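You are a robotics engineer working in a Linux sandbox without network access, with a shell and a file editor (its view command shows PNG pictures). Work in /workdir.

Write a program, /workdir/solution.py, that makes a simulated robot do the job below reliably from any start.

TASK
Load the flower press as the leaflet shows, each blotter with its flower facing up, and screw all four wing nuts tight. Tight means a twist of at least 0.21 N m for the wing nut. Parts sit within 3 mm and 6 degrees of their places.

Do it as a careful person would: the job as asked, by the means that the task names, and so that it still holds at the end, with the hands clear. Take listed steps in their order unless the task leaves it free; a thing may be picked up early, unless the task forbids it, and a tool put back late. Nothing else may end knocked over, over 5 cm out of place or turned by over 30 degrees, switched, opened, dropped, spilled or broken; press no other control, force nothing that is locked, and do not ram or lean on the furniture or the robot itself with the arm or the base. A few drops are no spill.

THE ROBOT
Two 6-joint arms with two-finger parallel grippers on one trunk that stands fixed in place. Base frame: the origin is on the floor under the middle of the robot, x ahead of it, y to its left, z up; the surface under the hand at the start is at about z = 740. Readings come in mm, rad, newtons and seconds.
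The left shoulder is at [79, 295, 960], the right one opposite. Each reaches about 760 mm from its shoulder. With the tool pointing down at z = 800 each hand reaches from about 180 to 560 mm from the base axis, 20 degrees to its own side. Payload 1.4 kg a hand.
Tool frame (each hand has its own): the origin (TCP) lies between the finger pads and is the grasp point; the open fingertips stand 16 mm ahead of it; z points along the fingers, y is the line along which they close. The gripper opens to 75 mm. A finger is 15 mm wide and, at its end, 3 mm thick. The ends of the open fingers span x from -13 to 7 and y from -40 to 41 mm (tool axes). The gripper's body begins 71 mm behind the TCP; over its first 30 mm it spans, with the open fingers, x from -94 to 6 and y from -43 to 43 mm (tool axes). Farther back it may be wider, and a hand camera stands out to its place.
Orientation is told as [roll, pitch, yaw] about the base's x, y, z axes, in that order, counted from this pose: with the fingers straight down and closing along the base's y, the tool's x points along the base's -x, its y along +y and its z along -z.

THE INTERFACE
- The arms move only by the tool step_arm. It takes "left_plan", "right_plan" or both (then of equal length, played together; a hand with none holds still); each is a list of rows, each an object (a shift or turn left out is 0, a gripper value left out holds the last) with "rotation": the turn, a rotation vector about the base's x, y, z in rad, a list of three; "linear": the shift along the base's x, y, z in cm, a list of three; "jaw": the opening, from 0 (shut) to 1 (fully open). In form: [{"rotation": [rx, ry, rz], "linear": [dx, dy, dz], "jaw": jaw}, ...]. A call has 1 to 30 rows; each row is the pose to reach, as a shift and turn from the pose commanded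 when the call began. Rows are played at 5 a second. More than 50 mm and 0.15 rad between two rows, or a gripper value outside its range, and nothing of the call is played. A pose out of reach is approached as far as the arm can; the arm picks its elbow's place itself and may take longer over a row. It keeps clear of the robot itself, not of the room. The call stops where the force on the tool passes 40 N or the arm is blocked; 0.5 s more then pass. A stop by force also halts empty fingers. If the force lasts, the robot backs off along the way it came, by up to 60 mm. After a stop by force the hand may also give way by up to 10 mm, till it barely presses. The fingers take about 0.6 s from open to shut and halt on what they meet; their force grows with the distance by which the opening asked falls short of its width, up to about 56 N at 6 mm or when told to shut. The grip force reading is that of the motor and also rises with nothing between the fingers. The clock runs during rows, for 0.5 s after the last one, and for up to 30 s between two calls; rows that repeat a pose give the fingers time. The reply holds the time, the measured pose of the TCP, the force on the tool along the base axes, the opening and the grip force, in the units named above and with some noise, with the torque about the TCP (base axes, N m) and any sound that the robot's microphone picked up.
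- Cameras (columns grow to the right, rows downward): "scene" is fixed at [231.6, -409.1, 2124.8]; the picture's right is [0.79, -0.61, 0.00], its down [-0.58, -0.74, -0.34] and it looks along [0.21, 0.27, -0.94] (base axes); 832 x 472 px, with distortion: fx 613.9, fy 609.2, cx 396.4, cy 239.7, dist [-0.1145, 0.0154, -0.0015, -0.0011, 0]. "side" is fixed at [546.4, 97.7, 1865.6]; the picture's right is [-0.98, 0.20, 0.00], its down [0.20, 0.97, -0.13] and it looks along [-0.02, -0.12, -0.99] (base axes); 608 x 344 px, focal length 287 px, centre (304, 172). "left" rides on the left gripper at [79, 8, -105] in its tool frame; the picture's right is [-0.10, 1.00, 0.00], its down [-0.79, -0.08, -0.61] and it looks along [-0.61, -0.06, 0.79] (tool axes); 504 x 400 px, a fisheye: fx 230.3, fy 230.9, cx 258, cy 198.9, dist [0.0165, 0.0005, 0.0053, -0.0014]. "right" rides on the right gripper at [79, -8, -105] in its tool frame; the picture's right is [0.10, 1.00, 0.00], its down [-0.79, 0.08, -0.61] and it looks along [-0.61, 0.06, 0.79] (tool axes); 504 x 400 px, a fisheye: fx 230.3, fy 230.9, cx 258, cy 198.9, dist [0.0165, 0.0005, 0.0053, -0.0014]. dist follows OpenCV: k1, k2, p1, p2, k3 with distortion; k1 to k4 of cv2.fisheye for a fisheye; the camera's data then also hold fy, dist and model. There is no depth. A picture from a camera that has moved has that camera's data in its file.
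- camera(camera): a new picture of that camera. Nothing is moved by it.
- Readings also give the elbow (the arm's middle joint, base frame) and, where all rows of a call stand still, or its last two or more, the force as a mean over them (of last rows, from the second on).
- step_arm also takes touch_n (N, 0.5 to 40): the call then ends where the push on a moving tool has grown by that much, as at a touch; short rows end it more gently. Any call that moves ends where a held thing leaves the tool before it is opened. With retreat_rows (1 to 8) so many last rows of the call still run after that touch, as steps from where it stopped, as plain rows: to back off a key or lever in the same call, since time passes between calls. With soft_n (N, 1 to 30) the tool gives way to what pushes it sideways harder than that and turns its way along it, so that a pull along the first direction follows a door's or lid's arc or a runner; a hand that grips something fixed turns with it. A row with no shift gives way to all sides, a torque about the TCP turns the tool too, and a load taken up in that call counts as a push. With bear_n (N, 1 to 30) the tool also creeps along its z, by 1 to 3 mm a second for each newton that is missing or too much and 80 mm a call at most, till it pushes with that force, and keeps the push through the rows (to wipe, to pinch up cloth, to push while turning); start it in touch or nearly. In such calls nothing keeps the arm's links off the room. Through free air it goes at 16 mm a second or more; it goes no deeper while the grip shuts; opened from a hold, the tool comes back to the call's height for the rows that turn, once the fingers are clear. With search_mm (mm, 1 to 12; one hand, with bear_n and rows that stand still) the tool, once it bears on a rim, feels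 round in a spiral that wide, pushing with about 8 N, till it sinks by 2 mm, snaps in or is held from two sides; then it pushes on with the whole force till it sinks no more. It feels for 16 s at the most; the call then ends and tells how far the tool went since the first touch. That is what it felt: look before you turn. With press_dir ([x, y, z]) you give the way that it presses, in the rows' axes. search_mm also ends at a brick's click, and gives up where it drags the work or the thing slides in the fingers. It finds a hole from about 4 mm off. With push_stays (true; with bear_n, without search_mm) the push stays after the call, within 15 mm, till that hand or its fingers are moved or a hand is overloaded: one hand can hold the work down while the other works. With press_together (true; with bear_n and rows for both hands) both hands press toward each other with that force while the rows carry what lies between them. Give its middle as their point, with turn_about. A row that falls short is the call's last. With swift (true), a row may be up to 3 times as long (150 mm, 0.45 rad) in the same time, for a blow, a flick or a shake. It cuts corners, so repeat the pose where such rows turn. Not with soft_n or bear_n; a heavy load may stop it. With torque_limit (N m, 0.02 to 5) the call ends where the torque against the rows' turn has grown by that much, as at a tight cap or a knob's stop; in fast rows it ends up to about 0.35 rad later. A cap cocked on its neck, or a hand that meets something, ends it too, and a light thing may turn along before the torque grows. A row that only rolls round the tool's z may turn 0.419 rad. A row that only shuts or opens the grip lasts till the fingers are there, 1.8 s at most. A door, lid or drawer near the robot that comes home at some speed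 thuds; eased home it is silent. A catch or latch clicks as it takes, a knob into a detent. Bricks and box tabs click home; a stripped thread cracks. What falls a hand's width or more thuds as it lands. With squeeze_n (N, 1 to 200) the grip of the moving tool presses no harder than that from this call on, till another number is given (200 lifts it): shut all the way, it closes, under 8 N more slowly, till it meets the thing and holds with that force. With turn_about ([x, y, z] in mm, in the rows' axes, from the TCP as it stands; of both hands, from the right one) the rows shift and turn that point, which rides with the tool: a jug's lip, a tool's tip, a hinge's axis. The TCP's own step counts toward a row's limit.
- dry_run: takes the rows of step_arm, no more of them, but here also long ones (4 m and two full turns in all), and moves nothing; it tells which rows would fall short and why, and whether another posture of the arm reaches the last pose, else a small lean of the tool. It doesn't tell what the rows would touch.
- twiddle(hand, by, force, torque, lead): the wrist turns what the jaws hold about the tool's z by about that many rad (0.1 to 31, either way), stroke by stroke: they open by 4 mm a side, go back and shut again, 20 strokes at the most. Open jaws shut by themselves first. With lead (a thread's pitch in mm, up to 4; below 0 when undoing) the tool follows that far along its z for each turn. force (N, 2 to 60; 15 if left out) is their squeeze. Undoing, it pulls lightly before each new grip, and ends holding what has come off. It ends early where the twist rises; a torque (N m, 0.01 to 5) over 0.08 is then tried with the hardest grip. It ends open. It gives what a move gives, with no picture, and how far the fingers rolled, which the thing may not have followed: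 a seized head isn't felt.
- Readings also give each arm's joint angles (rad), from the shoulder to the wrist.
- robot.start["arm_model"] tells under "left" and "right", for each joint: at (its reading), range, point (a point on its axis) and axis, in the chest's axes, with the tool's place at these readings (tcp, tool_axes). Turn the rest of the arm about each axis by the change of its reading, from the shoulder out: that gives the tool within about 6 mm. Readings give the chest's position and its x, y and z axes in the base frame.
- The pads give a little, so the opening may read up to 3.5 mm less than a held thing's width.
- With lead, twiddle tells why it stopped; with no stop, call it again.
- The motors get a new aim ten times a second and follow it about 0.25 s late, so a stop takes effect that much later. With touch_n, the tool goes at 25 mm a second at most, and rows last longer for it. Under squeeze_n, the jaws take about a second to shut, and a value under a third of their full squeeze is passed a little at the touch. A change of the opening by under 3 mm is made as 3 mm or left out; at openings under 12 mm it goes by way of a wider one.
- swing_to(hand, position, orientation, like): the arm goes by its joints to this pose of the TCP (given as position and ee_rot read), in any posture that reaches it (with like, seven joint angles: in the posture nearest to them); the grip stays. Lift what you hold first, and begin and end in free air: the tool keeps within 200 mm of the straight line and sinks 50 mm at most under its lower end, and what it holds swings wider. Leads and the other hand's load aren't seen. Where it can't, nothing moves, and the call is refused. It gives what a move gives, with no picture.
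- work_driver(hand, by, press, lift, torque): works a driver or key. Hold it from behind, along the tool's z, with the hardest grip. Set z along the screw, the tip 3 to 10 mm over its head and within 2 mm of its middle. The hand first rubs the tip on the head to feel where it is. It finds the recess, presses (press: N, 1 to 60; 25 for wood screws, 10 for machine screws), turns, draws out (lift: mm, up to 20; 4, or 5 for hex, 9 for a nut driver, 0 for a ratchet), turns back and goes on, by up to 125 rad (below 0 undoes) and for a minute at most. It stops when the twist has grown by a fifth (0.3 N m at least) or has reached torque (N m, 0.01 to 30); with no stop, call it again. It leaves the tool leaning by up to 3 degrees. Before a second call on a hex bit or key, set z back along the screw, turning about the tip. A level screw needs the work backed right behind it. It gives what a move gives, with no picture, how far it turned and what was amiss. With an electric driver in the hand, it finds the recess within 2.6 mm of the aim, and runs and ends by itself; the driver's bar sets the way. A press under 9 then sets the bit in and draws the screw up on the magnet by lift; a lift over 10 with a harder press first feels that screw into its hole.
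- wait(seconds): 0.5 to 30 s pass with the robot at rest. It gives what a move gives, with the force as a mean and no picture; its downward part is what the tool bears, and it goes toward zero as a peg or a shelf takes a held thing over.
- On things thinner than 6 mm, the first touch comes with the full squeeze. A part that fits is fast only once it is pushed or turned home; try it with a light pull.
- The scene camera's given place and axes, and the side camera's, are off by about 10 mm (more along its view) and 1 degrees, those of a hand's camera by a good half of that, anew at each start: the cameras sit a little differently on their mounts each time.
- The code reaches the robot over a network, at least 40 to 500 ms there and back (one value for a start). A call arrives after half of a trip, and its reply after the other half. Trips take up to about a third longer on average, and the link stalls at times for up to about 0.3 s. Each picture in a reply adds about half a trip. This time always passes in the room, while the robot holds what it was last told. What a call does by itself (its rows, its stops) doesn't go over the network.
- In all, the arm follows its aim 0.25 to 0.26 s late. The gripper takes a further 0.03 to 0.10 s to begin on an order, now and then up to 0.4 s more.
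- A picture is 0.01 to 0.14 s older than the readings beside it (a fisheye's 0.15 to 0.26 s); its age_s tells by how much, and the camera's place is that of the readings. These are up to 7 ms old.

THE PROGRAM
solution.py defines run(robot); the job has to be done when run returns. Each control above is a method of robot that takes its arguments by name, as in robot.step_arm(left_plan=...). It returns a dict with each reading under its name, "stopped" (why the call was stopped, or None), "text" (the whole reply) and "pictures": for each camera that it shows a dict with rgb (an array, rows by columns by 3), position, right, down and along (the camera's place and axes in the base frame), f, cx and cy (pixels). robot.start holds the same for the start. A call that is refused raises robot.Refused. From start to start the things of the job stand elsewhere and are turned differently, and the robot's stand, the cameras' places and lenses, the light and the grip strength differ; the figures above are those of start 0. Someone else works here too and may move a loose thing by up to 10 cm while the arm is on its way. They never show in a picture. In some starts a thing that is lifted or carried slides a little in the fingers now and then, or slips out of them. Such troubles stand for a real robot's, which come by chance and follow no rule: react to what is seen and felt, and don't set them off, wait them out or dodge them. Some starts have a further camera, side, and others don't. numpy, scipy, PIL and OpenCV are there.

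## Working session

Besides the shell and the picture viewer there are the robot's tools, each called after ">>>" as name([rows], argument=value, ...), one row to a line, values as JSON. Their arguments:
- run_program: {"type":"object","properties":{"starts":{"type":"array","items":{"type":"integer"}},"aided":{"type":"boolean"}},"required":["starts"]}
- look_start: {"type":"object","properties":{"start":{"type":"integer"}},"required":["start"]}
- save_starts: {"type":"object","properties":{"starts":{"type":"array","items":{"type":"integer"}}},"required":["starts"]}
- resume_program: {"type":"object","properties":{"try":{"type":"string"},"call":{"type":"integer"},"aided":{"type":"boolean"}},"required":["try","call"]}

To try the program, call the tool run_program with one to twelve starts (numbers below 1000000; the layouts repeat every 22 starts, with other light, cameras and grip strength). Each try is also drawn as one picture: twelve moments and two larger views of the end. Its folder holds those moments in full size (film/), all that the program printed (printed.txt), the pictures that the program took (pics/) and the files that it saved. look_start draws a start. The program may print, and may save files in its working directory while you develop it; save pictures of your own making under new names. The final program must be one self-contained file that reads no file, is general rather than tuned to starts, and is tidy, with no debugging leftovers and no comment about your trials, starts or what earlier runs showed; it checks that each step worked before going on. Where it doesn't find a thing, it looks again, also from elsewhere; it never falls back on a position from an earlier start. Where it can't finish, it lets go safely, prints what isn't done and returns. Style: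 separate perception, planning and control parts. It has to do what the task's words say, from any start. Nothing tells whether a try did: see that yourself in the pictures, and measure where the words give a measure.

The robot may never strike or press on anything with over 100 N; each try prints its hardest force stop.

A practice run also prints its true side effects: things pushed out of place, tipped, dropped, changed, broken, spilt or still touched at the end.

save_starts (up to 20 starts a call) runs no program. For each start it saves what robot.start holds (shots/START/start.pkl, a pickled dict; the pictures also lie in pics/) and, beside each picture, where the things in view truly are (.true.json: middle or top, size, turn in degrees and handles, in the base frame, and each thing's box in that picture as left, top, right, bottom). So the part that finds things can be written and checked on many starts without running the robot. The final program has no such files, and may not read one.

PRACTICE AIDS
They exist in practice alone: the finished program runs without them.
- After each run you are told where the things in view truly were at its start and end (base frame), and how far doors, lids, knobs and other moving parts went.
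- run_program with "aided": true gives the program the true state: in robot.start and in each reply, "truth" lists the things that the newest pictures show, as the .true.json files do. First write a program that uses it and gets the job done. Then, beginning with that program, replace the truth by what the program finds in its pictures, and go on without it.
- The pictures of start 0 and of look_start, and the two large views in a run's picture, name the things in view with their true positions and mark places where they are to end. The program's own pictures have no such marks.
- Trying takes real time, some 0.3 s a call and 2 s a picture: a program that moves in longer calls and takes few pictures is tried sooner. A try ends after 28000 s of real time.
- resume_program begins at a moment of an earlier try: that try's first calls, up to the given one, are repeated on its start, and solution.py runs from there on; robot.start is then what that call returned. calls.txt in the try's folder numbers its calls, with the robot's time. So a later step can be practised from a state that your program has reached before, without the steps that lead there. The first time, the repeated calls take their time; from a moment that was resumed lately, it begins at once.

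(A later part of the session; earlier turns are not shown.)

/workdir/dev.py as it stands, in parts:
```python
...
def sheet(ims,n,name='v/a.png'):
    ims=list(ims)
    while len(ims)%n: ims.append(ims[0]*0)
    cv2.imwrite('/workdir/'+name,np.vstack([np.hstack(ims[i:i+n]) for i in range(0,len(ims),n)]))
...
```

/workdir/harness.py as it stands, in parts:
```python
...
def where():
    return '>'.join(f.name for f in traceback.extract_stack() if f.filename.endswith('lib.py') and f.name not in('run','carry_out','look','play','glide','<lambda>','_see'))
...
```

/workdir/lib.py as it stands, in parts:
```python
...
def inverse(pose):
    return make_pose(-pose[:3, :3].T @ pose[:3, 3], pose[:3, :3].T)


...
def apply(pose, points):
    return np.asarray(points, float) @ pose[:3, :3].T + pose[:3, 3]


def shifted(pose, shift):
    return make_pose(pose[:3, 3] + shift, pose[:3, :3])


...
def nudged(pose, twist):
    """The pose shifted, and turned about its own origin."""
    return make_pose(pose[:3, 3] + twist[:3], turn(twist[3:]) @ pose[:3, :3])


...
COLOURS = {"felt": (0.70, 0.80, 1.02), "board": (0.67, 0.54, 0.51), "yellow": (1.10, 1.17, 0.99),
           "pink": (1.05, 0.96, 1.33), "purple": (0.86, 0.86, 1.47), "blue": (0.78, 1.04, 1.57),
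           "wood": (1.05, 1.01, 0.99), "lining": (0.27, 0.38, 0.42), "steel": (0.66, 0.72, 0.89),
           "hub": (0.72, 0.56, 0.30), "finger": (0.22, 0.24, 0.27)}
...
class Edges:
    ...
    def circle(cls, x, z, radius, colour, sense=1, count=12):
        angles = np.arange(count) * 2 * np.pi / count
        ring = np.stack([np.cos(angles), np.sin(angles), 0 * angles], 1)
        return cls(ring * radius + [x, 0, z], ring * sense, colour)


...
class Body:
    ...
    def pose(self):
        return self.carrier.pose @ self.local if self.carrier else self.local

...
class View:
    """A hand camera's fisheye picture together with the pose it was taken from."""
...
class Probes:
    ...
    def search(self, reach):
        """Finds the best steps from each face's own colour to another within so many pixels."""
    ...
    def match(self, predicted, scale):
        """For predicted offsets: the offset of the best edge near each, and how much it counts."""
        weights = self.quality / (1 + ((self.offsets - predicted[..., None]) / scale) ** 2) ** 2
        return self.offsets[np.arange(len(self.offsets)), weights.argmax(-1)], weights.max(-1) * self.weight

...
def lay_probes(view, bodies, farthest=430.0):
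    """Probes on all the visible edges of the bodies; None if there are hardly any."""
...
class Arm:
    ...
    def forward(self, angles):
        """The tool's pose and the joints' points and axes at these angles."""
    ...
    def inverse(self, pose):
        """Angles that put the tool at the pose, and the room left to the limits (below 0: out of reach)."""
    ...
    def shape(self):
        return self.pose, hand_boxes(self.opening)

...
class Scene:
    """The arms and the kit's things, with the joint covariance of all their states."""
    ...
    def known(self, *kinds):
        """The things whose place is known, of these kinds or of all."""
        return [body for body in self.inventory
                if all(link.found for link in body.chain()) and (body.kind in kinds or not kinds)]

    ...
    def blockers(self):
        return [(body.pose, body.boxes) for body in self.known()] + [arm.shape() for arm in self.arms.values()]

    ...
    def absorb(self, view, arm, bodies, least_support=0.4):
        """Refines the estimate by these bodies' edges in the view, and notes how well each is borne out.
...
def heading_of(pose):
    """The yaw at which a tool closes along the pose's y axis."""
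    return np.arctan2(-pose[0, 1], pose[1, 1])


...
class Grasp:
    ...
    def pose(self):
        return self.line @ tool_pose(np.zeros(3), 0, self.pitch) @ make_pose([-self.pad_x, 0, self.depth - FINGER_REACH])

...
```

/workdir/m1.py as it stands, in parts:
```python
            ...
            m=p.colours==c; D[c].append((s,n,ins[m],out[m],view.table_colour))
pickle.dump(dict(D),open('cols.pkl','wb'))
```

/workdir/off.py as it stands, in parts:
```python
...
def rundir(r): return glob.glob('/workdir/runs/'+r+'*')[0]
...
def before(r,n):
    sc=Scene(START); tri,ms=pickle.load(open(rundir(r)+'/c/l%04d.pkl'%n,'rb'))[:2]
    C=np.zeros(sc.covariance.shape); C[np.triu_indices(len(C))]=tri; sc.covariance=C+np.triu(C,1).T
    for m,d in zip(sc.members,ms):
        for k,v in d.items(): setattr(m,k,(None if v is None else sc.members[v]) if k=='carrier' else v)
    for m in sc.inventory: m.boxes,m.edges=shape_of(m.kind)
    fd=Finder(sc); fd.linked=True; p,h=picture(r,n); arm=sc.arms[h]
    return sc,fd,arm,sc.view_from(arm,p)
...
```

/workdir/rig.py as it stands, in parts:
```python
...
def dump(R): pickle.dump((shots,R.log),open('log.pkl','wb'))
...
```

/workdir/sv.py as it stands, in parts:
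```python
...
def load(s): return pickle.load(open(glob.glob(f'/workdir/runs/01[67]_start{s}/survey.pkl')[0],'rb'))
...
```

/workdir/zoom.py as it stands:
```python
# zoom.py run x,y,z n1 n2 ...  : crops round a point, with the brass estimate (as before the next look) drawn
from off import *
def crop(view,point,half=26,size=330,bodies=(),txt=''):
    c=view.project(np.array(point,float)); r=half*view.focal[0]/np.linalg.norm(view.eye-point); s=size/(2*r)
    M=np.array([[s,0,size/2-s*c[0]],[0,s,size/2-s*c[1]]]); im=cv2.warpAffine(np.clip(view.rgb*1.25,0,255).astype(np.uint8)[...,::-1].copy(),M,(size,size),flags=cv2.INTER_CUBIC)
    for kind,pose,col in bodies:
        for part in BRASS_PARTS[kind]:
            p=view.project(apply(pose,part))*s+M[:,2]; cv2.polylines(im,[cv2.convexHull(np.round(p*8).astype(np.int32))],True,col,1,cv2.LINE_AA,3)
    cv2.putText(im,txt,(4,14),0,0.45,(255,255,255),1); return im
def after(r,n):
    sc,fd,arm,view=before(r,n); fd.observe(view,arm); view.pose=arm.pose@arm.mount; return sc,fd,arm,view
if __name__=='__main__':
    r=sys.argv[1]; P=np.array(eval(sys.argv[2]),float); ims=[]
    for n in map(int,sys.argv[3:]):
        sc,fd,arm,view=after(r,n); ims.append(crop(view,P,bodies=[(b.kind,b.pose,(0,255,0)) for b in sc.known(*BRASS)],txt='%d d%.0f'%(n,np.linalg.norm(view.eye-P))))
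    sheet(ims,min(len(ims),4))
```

```bash
cd /workdir && cat > n3.py <<'E'
import re,collections
from dev import *
from scipy.optimize import differential_evolution, minimize
B=[]; OK=[]; why=collections.Counter()
for run in ('032_start6','032_start8'):
    start,out=pickle.load(open('runs/%s/map.pkl'%run,'rb')); sc=Scene(start); arm=sc.arms['right']
    for poses,angs,text in out:
        m=re.search(r'short: row ([\d, ]+) \(row \d+: ([^;]+); short by ([\d.]+)',text)
        k=int(m[1].split(',')[0])-4 if m else len(poses)
        why[(m[2] if m else '',k<=0)]+=1
        if k<=0: continue
        if m and 'body' in m[2]:
            p=shifted(poses[k],[float(m[3]),0,0]); B.append((arm.inverse(p)[0],p))
        OK+=[(angs[i],poses[i]) for i in range(max(k-6,0),k-1)]
print(why,len(B),len(OK))
def feats(L):
    P=[]
    for a,p in L:
        t,pts,ax=arm.forward(a); P.append([pts[2],(pts[2]+pts[3])/2,pts[3],pts[4],apply(t,arm.wrist_in_tool)])
    return np.array(P),np.array([p for a,p in L]),np.array([a for a,p in L])
pickle.dump((feats(B),feats(OK),arm.points[0]),open('D.pkl','wb'))
P,T,A=feats(B)
pitch=np.arccos(-T[:,2,2])*np.sign(-T[:,2,0]); yaw=np.array([heading_of(t) for t in T])
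for lo,hi in ((-.8,-.35),(-.35,-.01),(-.01,.01),(.01,.35),(.35,.6),(.6,1)):
    for y0,y1 in ((0,.4),(.4,1),(1,2),(2,3.2)):
        s=(pitch>lo)&(pitch<=hi)&(abs(yaw)>=y0)&(abs(yaw)<y1)
        if s.sum(): print('p %.2f..%.2f yaw %.1f n%3d'%(lo,hi,y0,s.sum()),'wrist x',np.percentile(P[s,4,0],[5,50,90,100]).round(),'tcp x',np.percentile(T[s,0,3],[5,50,90,100]).round())
E
OMP_NUM_THREADS=1 timeout 550 python n3.py
```

```text
Counter({("the arm would meet the robot's body", False): 1274, ('', False): 110, ("the arm would meet the robot's body", True): 15, ('the arm would meet the other arm', False): 1}) 1274 6861
p -0.80..-0.35 yaw 0.0 n 45 wrist x [272. 298. 310. 327.] tcp x [163. 176. 188. 190.]
p -0.80..-0.35 yaw 0.4 n 10 wrist x [274. 284. 298. 305.] tcp x [186. 192. 205. 205.]
p -0.80..-0.35 yaw 1.0 n 23 wrist x [202. 240. 266. 272.] tcp x [208. 220. 260. 266.]
p -0.80..-0.35 yaw 2.0 n  6 wrist x [176. 196. 215. 220.] tcp x [273. 290. 294. 296.]
p -0.35..-0.01 yaw 0.0 n 51 wrist x [235. 252. 271. 298.] tcp x [168. 179. 199. 250.]
p -0.35..-0.01 yaw 0.4 n 11 wrist x [243. 251. 264. 269.] tcp x [194. 205. 216. 218.]
p -0.35..-0.01 yaw 1.0 n 17 wrist x [210. 229. 245. 250.] tcp x [210. 227. 247. 256.]
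p -0.35..-0.01 yaw 2.0 n  3 wrist x [204. 228. 234. 235.] tcp x [234. 279. 281. 281.]
p -0.01..0.01 yaw 0.0 n313 wrist x [216. 228. 254. 302.] tcp x [172. 186. 211. 258.]
p -0.01..0.01 yaw 0.4 n 58 wrist x [208. 241. 257. 284.] tcp x [176. 205. 224. 248.]
p -0.01..0.01 yaw 1.0 n 58 wrist x [206. 235. 242. 250.] tcp x [205. 226. 245. 258.]
p -0.01..0.01 yaw 2.0 n 30 wrist x [152. 236. 242. 244.] tcp x [194. 271. 277. 277.]
p 0.01..0.35 yaw 0.0 n190 wrist x [188. 227. 292. 301.] tcp x [176. 207. 293. 301.]
p 0.01..0.35 yaw 0.4 n 57 wrist x [202. 233. 271. 283.] tcp x [194. 218. 265. 283.]
p 0.01..0.35 yaw 1.0 n 48 wrist x [207. 232. 240. 249.] tcp x [206. 228. 238. 251.]
p 0.01..0.35 yaw 2.0 n 16 wrist x [173. 246. 263. 266.] tcp x [184. 254. 267. 272.]
p 0.35..0.60 yaw 0.0 n132 wrist x [158. 266. 278. 286.] tcp x [184. 306. 314. 317.]
p 0.35..0.60 yaw 0.4 n 26 wrist x [179. 245. 269. 272.] tcp x [210. 282. 300. 302.]
p 0.35..0.60 yaw 1.0 n 31 wrist x [200. 226. 243. 257.] tcp x [206. 232. 243. 253.]
p 0.35..0.60 yaw 2.0 n 15 wrist x [237. 265. 272. 284.] tcp x [201. 239. 254. 255.]
p 0.60..1.00 yaw 0.0 n 79 wrist x [127. 243. 256. 260.] tcp x [203. 317. 320. 323.]
p 0.60..1.00 yaw 0.4 n 26 wrist x [145. 229. 247. 251.] tcp x [202. 285. 299. 306.]
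p 0.60..1.00 yaw 1.0 n 25 wrist x [210. 224. 248. 260.] tcp x [217. 234. 242. 263.]
p 0.60..1.00 yaw 2.0 n  4 wrist x [234. 273. 285. 287.] tcp x [204. 218. 233. 239.]
```

```bash
cd /workdir && cat > n4.py <<'E'
from dev import *
(P,T,A),(Po,To,Ao),root=pickle.load(open('D.pkl','rb'))
def tp(T,p): return T[:,:3,:3]@np.array(p,float)+T[:,:3,3]
pitch=np.arccos(-T[:,2,2])*np.sign(-T[:,2,0])
ims=[]
for ax,(lo,hi) in ((1,(-520,300)),(2,(720,1120))):
  for name,Q,Qo in (('wrist',P[:,4],Po[:,4]),('cam',tp(T,[79,0,-105]),tp(To,[79,0,-105])),('body',tp(T,[-44,0,-90]),tp(To,[-44,0,-90])),('tip',tp(T,[0,0,16]),tp(To,[0,0,16]))):
    im=np.full((500,400,3),255,np.uint8)
    f=lambda q:(int((q[0]-50)*1.3),int(490-(q[ax]-lo)/(hi-lo)*480))
    for x in range(50,351,50): cv2.line(im,(int((x-50)*1.3),0),(int((x-50)*1.3),500),(220,220,220)); cv2.putText(im,str(x),(int((x-50)*1.3),495),0,.35,(0,0,0))
    for v in range(-500,1200,100):
        if lo<v<hi: y=f([0,v,v])[1]; cv2.line(im,(0,y),(400,y),(220,220,220)); cv2.putText(im,str(v),(0,y),0,.35,(0,0,0))
    for q in Qo: cv2.circle(im,f(q),1,(200,200,200),-1)
    for q,p in zip(Q,pitch): cv2.circle(im,f(q),2,(255,0,0) if p<-.05 else (0,150,0) if p<.05 else (0,140,255) if p<.45 else (0,0,220),-1)
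    cv2.putText(im,name,(300,20),0,.6,(0,0,0),2); ims.append(im)
sheet(ims,4)
E
OMP_NUM_THREADS=1 python n4.py
```

```text
(no output)
```

View /workdir/v/a.png

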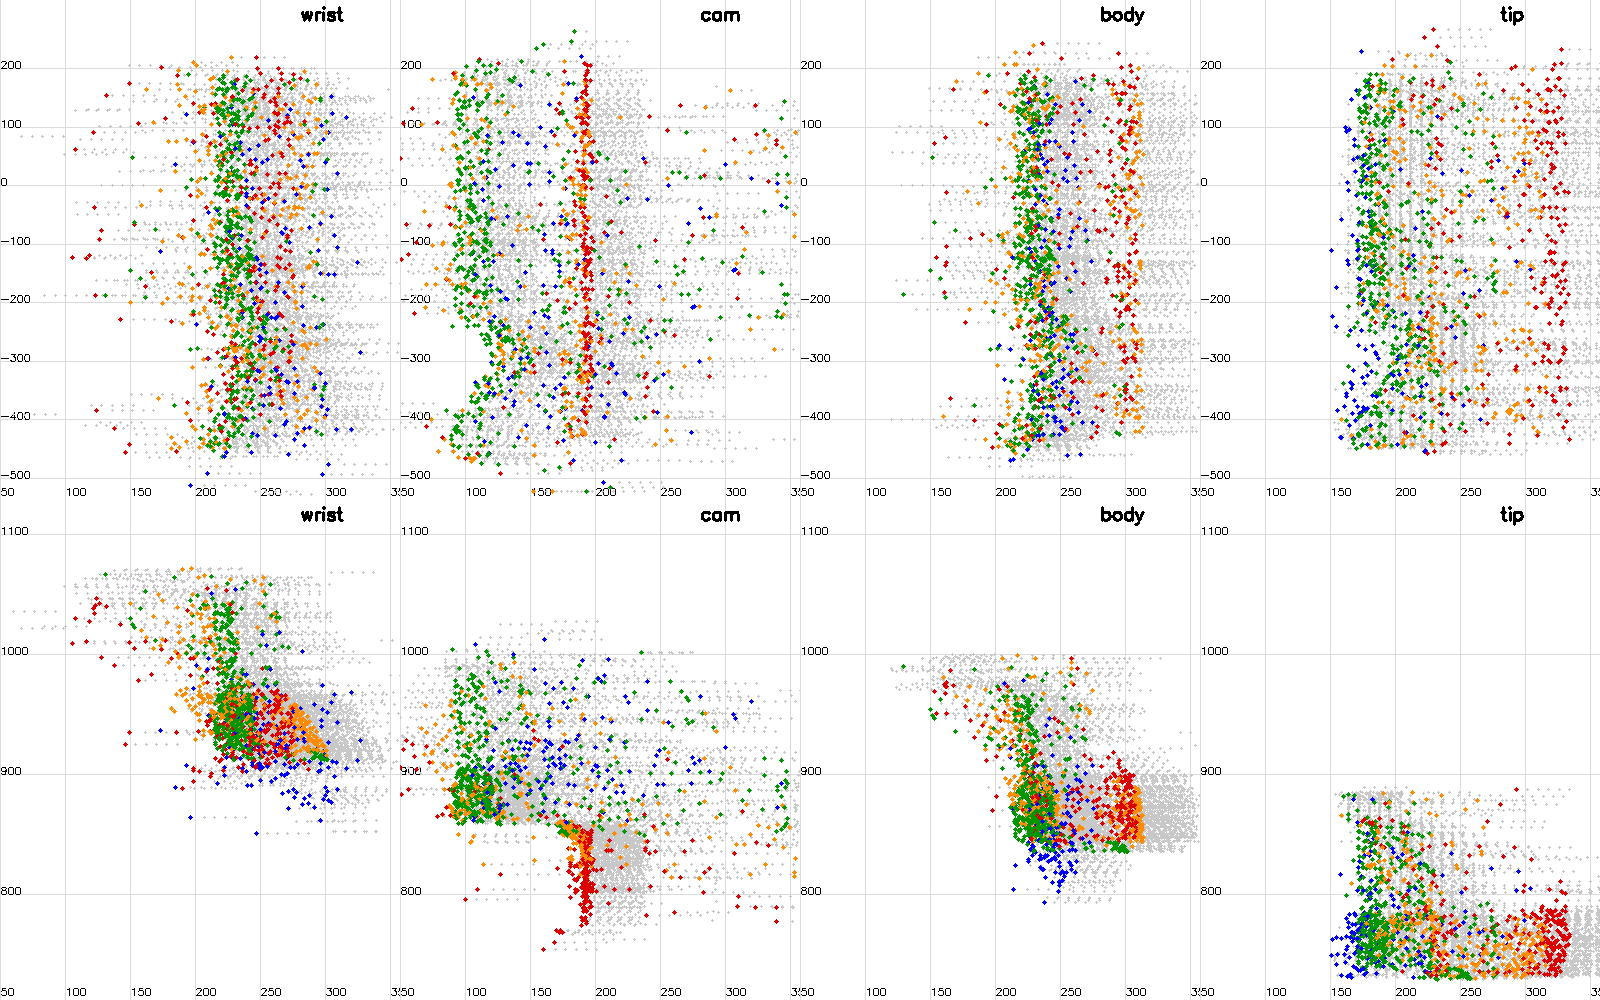

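```bash
cd /workdir && cat > n5.py <<'E'
from dev import *
from scipy.optimize import least_squares
(P,T,A),(Po,To,Ao),root=pickle.load(open('D.pkl','rb'))
def tp(T,p): return T[:,:3,:3]@np.array(p,float)+T[:,:3,3]
def corner(Q,X,Z):
    q=np.stack([Q[:,0]-X,Q[:,2]-Z],1); return np.linalg.norm(np.maximum(q,0),axis=1)+np.minimum(q.max(1),0)
def margins(v,P,T):
    X1,Z1,X2,Z2,RR,ZR=v[:6]; out=[]
    pts=[(tp(T,v[6:9]),v[9])]+[(tp(T,[v[10],s*v[11],v[12]]),v[13]) for s in(-1,1)]+[(tp(T,[v[14],s*v[15],v[16]]),v[17]) for s in(-1,1)]+[(tp(T,[v[18],0,v[19]]),v[20]),(P[:,4],v[21]),(P[:,2],v[22]),(P[:,1],v[23])]
    for i,(Q,r) in enumerate(pts):
        R=np.c_[np.linalg.norm(Q[:,:2]-root[:2],axis=1),Q[:,1],Q[:,2]]
        out+=[corner(Q,X1,Z1)-r,corner(Q,X2,Z2)-r,corner(R,RR,ZR)-r+1e3*(i>5)]
    return np.array(out).T
def res(v): return np.r_[margins(v,P,T).min(1),0.6*np.minimum(margins(v,Po,To).min(1),0),.03*(v-v0)]
v0=np.array([160,830,90,960,60,1000, 79,0,-105,30, -44,50,-100,50, 0,35,0,15, -44,-90,55, 45,45,40.])
best=None; rng=np.random.default_rng(0)
for k in range(14):
    r=least_squares(res,(v0 if best is None or k%2 else best.x)+rng.normal(0,18,len(v0))*(k>0),loss='soft_l1',f_scale=3,max_nfev=40)
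    if best is None or r.cost<best.cost: best=r; print(k,round(r.cost),r.x.round().tolist(),flush=True)
M=margins(best.x,P,T); print(np.percentile(M.min(1),[0,1,5,25,50,75,95,99,100]).round(1)); print(np.bincount(M.argmin(1),minlength=27).reshape(-1,3))
E
OMP_NUM_THREADS=1 timeout 550 python n5.py
```

```text
0 12298 [167.0, 868.0, 21.0, 939.0, 62.0, 1017.0, 87.0, -8.0, -127.0, 8.0, -89.0, 56.0, -57.0, 5.0, -7.0, 49.0, -18.0, 14.0, -49.0, -81.0, 57.0, 32.0, 45.0, 40.0]
1 11476 [212.0, 896.0, 70.0, 965.0, 103.0, 1048.0, 85.0, -9.0, -118.0, -31.0, -9.0, 48.0, -48.0, -29.0, -81.0, 45.0, -58.0, -29.0, -30.0, -22.0, -4.0, -8.0, 40.0, 40.0]
6 11474 [212.0, 897.0, 70.0, 965.0, 103.0, 1048.0, 86.0, -9.0, -118.0, -31.0, -9.0, 48.0, -48.0, -29.0, -81.0, 45.0, -58.0, -29.0, -30.0, -22.0, -4.0, -8.0, 36.0, 38.0]
[-65.1 -21.9  -8.1  -1.6   0.3   2.2  10.5  14.9  26.1]
[[359   6 113]
 [185   0   2]
 [240   0   2]
 [ 19   0   0]
 [ 85   0   0]
 [263   0   0]
 [  0   0   0]
 [  0   0   0]
 [  0   0   0]]
```

```bash
cd /workdir && cat > n6.py <<'E'
from dev import *
(P,T,A),(Po,To,Ao),root=pickle.load(open('D.pkl','rb'))
def tp(T,p): return T[:,:3,:3]@np.array(p,float)+T[:,:3,3]
def m(T,H,X,Z,R):
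    Q=np.array([tp(T,h) for h in H]); b=np.maximum(Q[...,0]-X,Q[...,2]-Z).min(0)
    r=np.linalg.norm(Q[0,:,:2]-root[:2],axis=1)-R
    return np.minimum(np.minimum(b,r),Q[0,:,0]-100)
pitch=np.arccos(-T[:,2,2])*np.sign(-T[:,2,0]); yaw=np.array([heading_of(t) for t in T])
for H,X,Z,R in (([(86,0,-118)]+[(x,y,z) for x,z in((7,0),(-94,-60),(7,-60)) for y in (-48,48)],185,880,105),([(90,0,-115)]+[(x,y,z) for x,z in((7,0),(-94,-60),(7,-60)) for y in (-48,48)],185,875,100),([(90,0,-115)]+[(x,y,z) for x,z in((7,10),(-94,-55),(7,-55)) for y in (-50,50)],185,880,100),([(90,0,-115)]+[(x,y,-40) for x in (-94,7) for y in (-50,50)]+[(0,0,18)],185,880,100)):
    M=m(T,H,X,Z,R); print(np.percentile(M,[1,5,25,50,75,95,99,100]).round(1),(M>3).sum())
for i in np.argsort(-M)[:14]: print(round(M[i]),T[i,:3,3].round(),round(pitch[i],2),round(yaw[i],2),P[i,4].round(),A[i].round(2))
E
OMP_NUM_THREADS=1 timeout 550 python n6.py
```

```text
[-50.3 -38.9 -20.3 -14.7  -6.9  -1.1   5.3  18.3] 31
[-49.6 -37.6 -20.1 -14.6  -7.4  -2.4   6.4  23.3] 28
[-50.  -38.9 -21.6 -16.6  -8.6  -3.3   3.6  11.6] 20
[-50.  -36.5 -18.8 -14.3  -7.5   1.   16.3  23.9] 48
24 [ 209. -191.  864.] 0.02 1.83 [ 198. -153. 1032.] [ 0.82 -0.17  2.45  0.85  1.55 -1.02]
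22 [ 207. -116.  866.] 0.27 1.62 [ 207. -118. 1038.] [ 0.89 -0.1   2.38  0.66  1.39 -0.71]
21 [ 205. -327.  872.] 0.18 -1.36 [ 208. -340. 1044.] [-0.27 -0.44  2.58  0.92  1.73  1.09]
20 [ 205. -133.  867.] 0.01 1.2 [ 221.  -93. 1034.] [ 0.91  0.07  2.22  0.85  1.57 -0.29]
20 [ 205. -137.  875.] 0.0 1.53 [ 207.  -93. 1041.] [ 0.95  0.02  2.24  0.88  1.57 -0.57]
20 [ 205. -388.  871.] 0.0 -1.6 [ 204. -431. 1038.] [-0.74 -0.2   2.45  0.89  1.57  0.86]
20 [205. -32. 872.] 0.0 1.5 [ 208.   12. 1038.] [ 1.13  0.36  1.84  0.94  1.57 -0.37]
20 [205. -35. 875.] 0.0 1.32 [ 216.    8. 1041.] [ 1.1   0.35  1.84  0.95  1.57 -0.22]
20 [ 207. -446.  860.] 0.0 1.39 [ 215. -402. 1026.] [-0.58 -0.22  2.52  0.84  1.57 -1.98]
18 [ 205. -440.  860.] 0.12 1.14 [ 215. -418. 1030.] [-0.65 -0.18  2.47  0.88  1.46 -1.79]
18 [ 203. -316.  862.] 0.0 1.02 [ 226. -279. 1028.] [ 0.13 -0.31  2.57  0.88  1.57 -0.9 ]
16 [ 208. -424.  858.] 0.16 -1.38 [ 211. -441. 1029.] [-0.75 -0.17  2.47  0.72  1.66  0.63]
16 [ 208. -358.  861.] 0.35 -1.39 [ 205. -342. 1033.] [-0.28 -0.45  2.64  0.8   1.88  1.08]
16 [ 207. -336.  856.] 0.0 1.24 [ 221. -294. 1023.] [ 0.03 -0.32  2.6   0.86  1.57 -1.21]
```

```bash
cd /workdir && cat m1.py | head -30; cat > m2.py <<'E'
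from dev import *
C=pickle.load(open('cols.pkl','rb'))
ims=[]
for name in ('wood','board','felt','pink','yellow','blue','purple','steel','hub','brass'):
    rows=C[name]; I=np.vstack([np.log(np.maximum(r[2],0)+12)-np.log(r[4]*COLOURS.get(name,COLOURS['hub'])+12) for r in rows]); I=I[np.random.default_rng(0).permutation(len(I))[:30000]]
    b=I.mean(1); h1=(I[:,2]-I[:,0])/1.414; h2=(2*I[:,1]-I[:,0]-I[:,2])/2.449
    H=np.histogram2d(h1,b,[100,100],[[-.6,.6],[-1.5,1.0]])[0][::-1]; im=cv2.applyColorMap((255*np.log1p(H)/np.log1p(H.max())).astype(np.uint8),cv2.COLORMAP_INFERNO); im=cv2.resize(im,(320,320),interpolation=0)
    cv2.line(im,(0,160),(320,160),(90,90,90)); cv2.line(im,(192,0),(192,320),(90,90,90)); cv2.line(im,(64,0),(64,320),(60,60,60)); cv2.putText(im,name,(4,16),0,.6,(255,255,255),1); ims.append(im)
    print(name,len(rows),'b',np.percentile(b,[2,10,50,90,98]).round(2),'h1',np.percentile(h1,[2,10,50,90,98]).round(2),'h2',np.percentile(h2,[2,10,50,90,98]).round(2))
sheet(ims,5)
E
OMP_NUM_THREADS=1 python m2.py
```

```text
# colours just inside fitted edges, per class, over the looks of run 028
from zoom import *
import re,collections
D=collections.defaultdict(list)
for s in (44,45,46,47,48,49,53,54,55,57,58,61):
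    r='028_start%d'%s
    L=[(int(l.split()[0][1:]),l) for l in open(rundir(r)+'/trace.txt') if ' look ' in l]
    L=[n for n,l in L if n>40 and (s!=53 or n<321) and (s!=61 or n<180)]
    for n in L[::max(1,len(L)//45)]:
        sc,fd,arm,view=before(r,n)
        sc.absorb(view,arm,sc.known()); view.pose=arm.pose@arm.mount
        p=lay_probes(view,sc.known(),300)
        if p is None: continue
        ins=view.sample((p.pixels-2*p.across)[None])[0]; out=view.sample((p.pixels+2*p.across)[None])[0]
        for c in set(p.colours):
            m=p.colours==c; D[c].append((s,n,ins[m],out[m],view.table_colour))
pickle.dump(dict(D),open('cols.pkl','wb'))
wood 605 b [-0.71 -0.45 -0.07  0.11  0.21] h1 [-0.1  -0.05 -0.    0.05  0.11] h2 [-0.02 -0.01  0.    0.01  0.02]
board 488 b [-0.81 -0.44  0.06  0.25  0.38] h1 [-0.14 -0.04  0.04  0.13  0.23] h2 [-0.03 -0.02 -0.    0.02  0.06]
felt 260 b [-0.89 -0.66 -0.13  0.11  0.23] h1 [-0.19 -0.09 -0.01  0.04  0.07] h2 [-0.02 -0.01  0.    0.01  0.04]
pink 98 b [-1.04 -0.72 -0.23  0.17  0.3 ] h1 [-0.14 -0.08 -0.    0.04  0.06] h2 [-0.02 -0.01  0.    0.02  0.07]
yellow 134 b [-1.04 -0.69  0.07  0.3   0.54] h1 [-0.17 -0.08  0.04  0.09  0.17] h2 [-0.06 -0.02 -0.    0.01  0.04]
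blue 160 b [-1.41 -1.05 -0.04  0.2   0.43] h1 [-0.33 -0.25 -0.01  0.05  0.13] h2 [-0.06 -0.02 -0.01  0.01  0.03]
purple 130 b [-0.99 -0.62  0.01  0.37  0.54] h1 [-0.45 -0.14 -0.    0.06  0.14] h2 [-0.01 -0.    0.01  0.04  0.12]
steel 477 b [-1.13 -0.57 -0.18  0.17  0.47] h1 [-0.85 -0.12  0.01  0.08  0.12] h2 [-0.04 -0.02 -0.    0.02  0.12]
hub 418 b [-1.32 -0.87 -0.15  0.27  0.64] h1 [-0.23 -0.07  0.09  0.35  0.59] h2 [-0.16 -0.11 -0.03  0.02  0.07]
brass 506 b [-1.22 -0.87 -0.17  0.2   0.58] h1 [-0.44 -0.22  0.04  0.22  0.49] h2 [-0.15 -0.08 -0.02  0.04  0.11]
```

View /workdir/v/a.png

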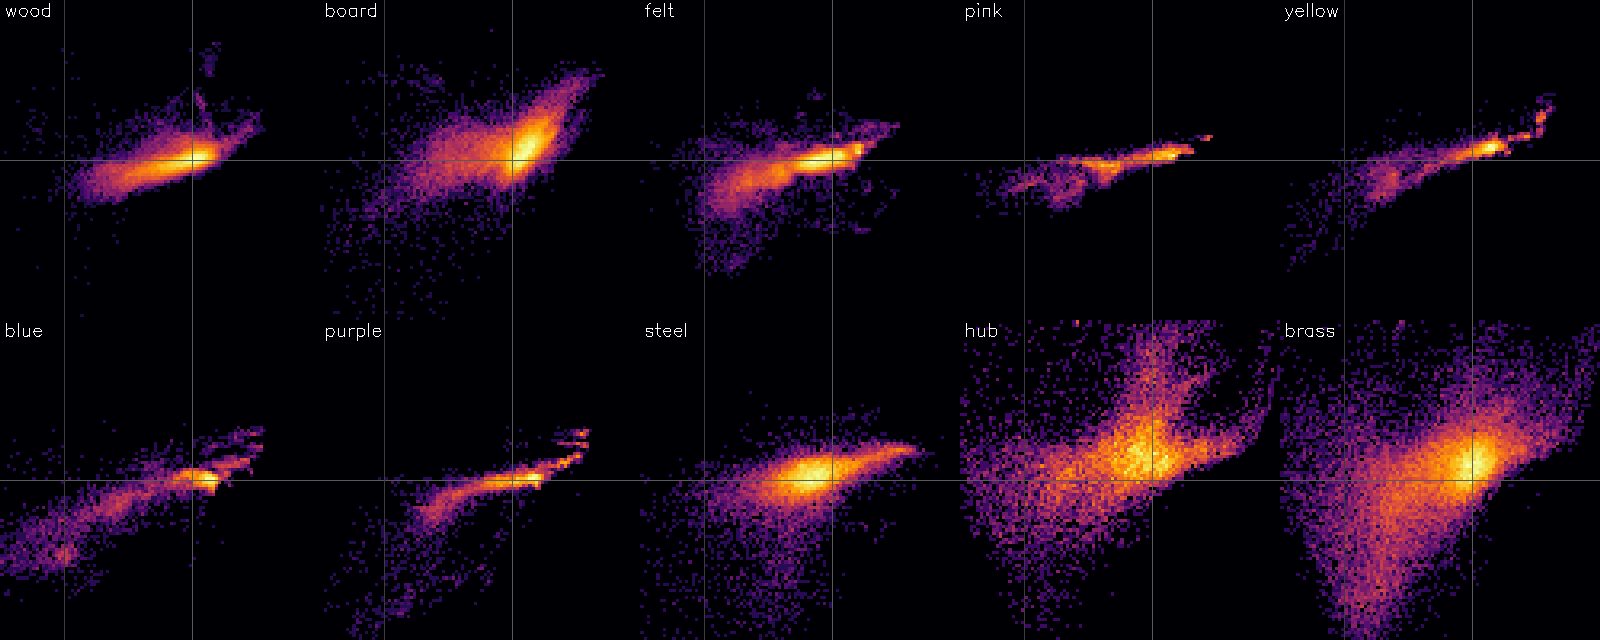

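```bash
cd /workdir && cat > m3.py <<'E'
# support of true and of displaced bodies under colour-model variants
from zoom import *
import re,collections,lib
def make(shade,slope,glare,sat):
    old=View.likeness0
    def lk(self,colours,name,tolerance=1.0):
        if name=='brass':
            b=old(self,colours,name)
            if sat: b=np.maximum(b,0.7*np.clip((colours[...,1]-np.maximum(1.25*self.table_colour[1],215))/25,0,1))
            return b
        gap=np.log(np.maximum(colours,0)+12)-np.log(self.table_colour*COLOURS[name]+12)
        b=gap.mean(-1); cool=slope*b+(glare*np.maximum(b,0) if name=='board' else 0)
        hue=np.linalg.norm(gap-b[...,None]-cool[...,None]*np.array([-.707,0,.707]),axis=-1)
        return np.exp(-0.5*((hue/(0.11*tolerance))**2+(b/(np.where(b<0,shade,0.4)*tolerance))**2))
    return lk
View.likeness0=View.likeness
V=[View.likeness0,make(.4,.11,.35,1),make(.6,.11,.35,1),make(.8,.11,.35,1),make(1.1,.11,.35,1)]
def supports(view,bodies):
    p=lay_probes(view,bodies); out={}
    if p is None: return out
    for k,v in enumerate(V):
        View.likeness=v; w=p.search(5).match(np.zeros(len(p.points)),1.5)[1]
        for i,b in enumerate(bodies):
            m=p.owners==i
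            if p.weight[m].sum()>10 and np.linalg.norm(b.position-view.eye)<300: out.setdefault(b,[]).append(w[m].sum()/p.weight[m].sum())
    View.likeness=V[0]; return out
POS=collections.defaultdict(list); NEG=collections.defaultdict(list); rng=np.random.default_rng(0)
for s in map(int,sys.argv[2:]):
    r='028_start%d'%s
    L=[int(l.split()[0][1:]) for l in open(rundir(r)+'/trace.txt') if ' look ' in l]
    L=[n for n in L if n>40 and (s!=53 or n<321) and (s!=61 or n<180)]
    for n in L[::max(1,len(L)//70)]:
        sc,fd,arm,view=before(r,n); sc.absorb(view,arm,sc.known()); view.pose=arm.pose@arm.mount
        for b,v in supports(view,sc.known()).items(): POS[b.kind+('*' if b.carrier is sc.base else '')].append(v+[s,n])
        a=rng.uniform(0,6.3)
        for b in sc.known(): b.local=nudged(b.local,np.r_[11*np.cos(a),11*np.sin(a),0,0,0,0]) if b.carrier is not sc.base else b.local
        view.blockers=sc.blockers()
        for b,v in supports(view,sc.known()).items(): NEG[b.kind+('*' if b.carrier is sc.base else '')].append(v)
pickle.dump((dict(POS),dict(NEG)),open(sys.argv[1],'wb'))
E
export OMP_NUM_THREADS=1; python m3.py o1.pkl 44 45 46 47 48 49 & python m3.py o2.pkl 53 54 55 57 58 61; wait; cat > m4.py <<'E'
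import pickle,numpy as np
A=[pickle.load(open(f,'rb')) for f in ('o1.pkl','o2.pkl')]
for k in sorted(A[0][0]):
    P=np.array(A[0][0][k]+A[1][0].get(k,[]))[:,:-2]; N=np.array(A[0][1].get(k,[])+A[1][1].get(k,[]))
    print('%-8s n%4d'%(k,len(P)),' | '.join('%.2f %.2f %.2f /%.2f'%(*np.percentile(P[:,i],[2,10,50]),np.percentile(N[:,i],95)) for i in range(P.shape[1])))
E
python m4.py
```

```text
base     n 753 0.17 0.30 0.51 /0.16 | 0.20 0.31 0.51 /0.16 | 0.21 0.33 0.54 /0.17 | 0.22 0.34 0.55 /0.19 | 0.23 0.34 0.54 /0.20
blue     n  56 0.32 0.51 0.70 /0.21 | 0.34 0.56 0.74 /0.21 | 0.36 0.61 0.79 /0.27 | 0.38 0.62 0.82 /0.29 | 0.38 0.62 0.83 /0.31
blue*    n 161 0.00 0.01 0.12 /0.09 | 0.01 0.02 0.16 /0.12 | 0.03 0.05 0.30 /0.24 | 0.04 0.07 0.37 /0.32 | 0.05 0.09 0.41 /0.33
board    n 211 0.18 0.34 0.75 /0.32 | 0.22 0.34 0.80 /0.33 | 0.21 0.40 0.79 /0.33 | 0.21 0.44 0.79 /0.33 | 0.20 0.46 0.78 /0.31
board*   n 828 0.17 0.29 0.62 /0.32 | 0.14 0.28 0.64 /0.32 | 0.20 0.33 0.62 /0.32 | 0.22 0.36 0.62 /0.33 | 0.25 0.37 0.61 /0.33
felt     n 256 0.23 0.32 0.67 /0.20 | 0.24 0.34 0.66 /0.20 | 0.29 0.41 0.75 /0.24 | 0.31 0.44 0.79 /0.26 | 0.32 0.47 0.80 /0.27
felt*    n 349 0.00 0.05 0.51 /0.21 | 0.01 0.05 0.52 /0.21 | 0.01 0.11 0.59 /0.32 | 0.01 0.10 0.63 /0.34 | 0.01 0.10 0.64 /0.37
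nut      n 661 0.28 0.49 0.69 /0.18 | 0.28 0.48 0.69 /0.17 | 0.28 0.48 0.69 /0.19 | 0.28 0.48 0.69 /0.19 | 0.28 0.48 0.69 /0.19
nut*     n 693 0.07 0.32 0.53 /0.19 | 0.05 0.30 0.53 /0.19 | 0.06 0.32 0.53 /0.20 | 0.07 0.33 0.53 /0.20 | 0.07 0.33 0.54 /0.20
pink     n  65 0.56 0.58 0.64 /0.10 | 0.59 0.61 0.64 /0.11 | 0.66 0.69 0.73 /0.14 | 0.69 0.71 0.77 /0.15 | 0.70 0.71 0.79 /0.16
pink*    n  73 0.03 0.04 0.78 /0.20 | 0.03 0.04 0.79 /0.24 | 0.03 0.11 0.82 /0.33 | 0.03 0.13 0.82 /0.39 | 0.04 0.15 0.82 /0.45
purple   n  76 0.17 0.54 0.73 /0.16 | 0.29 0.60 0.75 /0.17 | 0.29 0.66 0.81 /0.20 | 0.28 0.66 0.83 /0.22 | 0.27 0.65 0.84 /0.23
purple*  n  93 0.01 0.02 0.55 /0.24 | 0.02 0.04 0.59 /0.25 | 0.02 0.05 0.67 /0.31 | 0.02 0.06 0.70 /0.36 | 0.02 0.06 0.73 /0.39
tray     n 278 0.41 0.76 0.89 /0.32 | 0.51 0.78 0.89 /0.35 | 0.51 0.82 0.92 /0.36 | 0.51 0.83 0.93 /0.37 | 0.51 0.84 0.94 /0.37
washer   n 398 0.29 0.57 0.82 /0.19 | 0.29 0.57 0.82 /0.19 | 0.29 0.57 0.82 /0.19 | 0.29 0.57 0.82 /0.19 | 0.29 0.57 0.82 /0.19
washer*  n1014 0.02 0.57 0.78 /0.21 | 0.13 0.59 0.78 /0.21 | 0.13 0.59 0.78 /0.21 | 0.13 0.59 0.78 /0.21 | 0.13 0.59 0.78 /0.21
yellow   n  69 0.07 0.42 0.63 /0.18 | 0.14 0.53 0.65 /0.19 | 0.13 0.50 0.73 /0.23 | 0.11 0.45 0.77 /0.23 | 0.11 0.39 0.80 /0.24
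yellow*  n  87 0.03 0.07 0.61 /0.24 | 0.03 0.06 0.58 /0.25 | 0.05 0.12 0.68 /0.28 | 0.06 0.13 0.72 /0.29 | 0.07 0.12 0.76 /0.29
```

```bash
cd /workdir && wc -l src/*.py
```

```text
   131 src/p0_geometry.py
   217 src/p1_model.py
   277 src/p2_vision.py
   309 src/p3_scene.py
   308 src/p3b_finder.py
   347 src/p4_planning.py
   157 src/p5_control.py
   410 src/p6_skills.py
   176 src/p7_job.py
  2332 total
```

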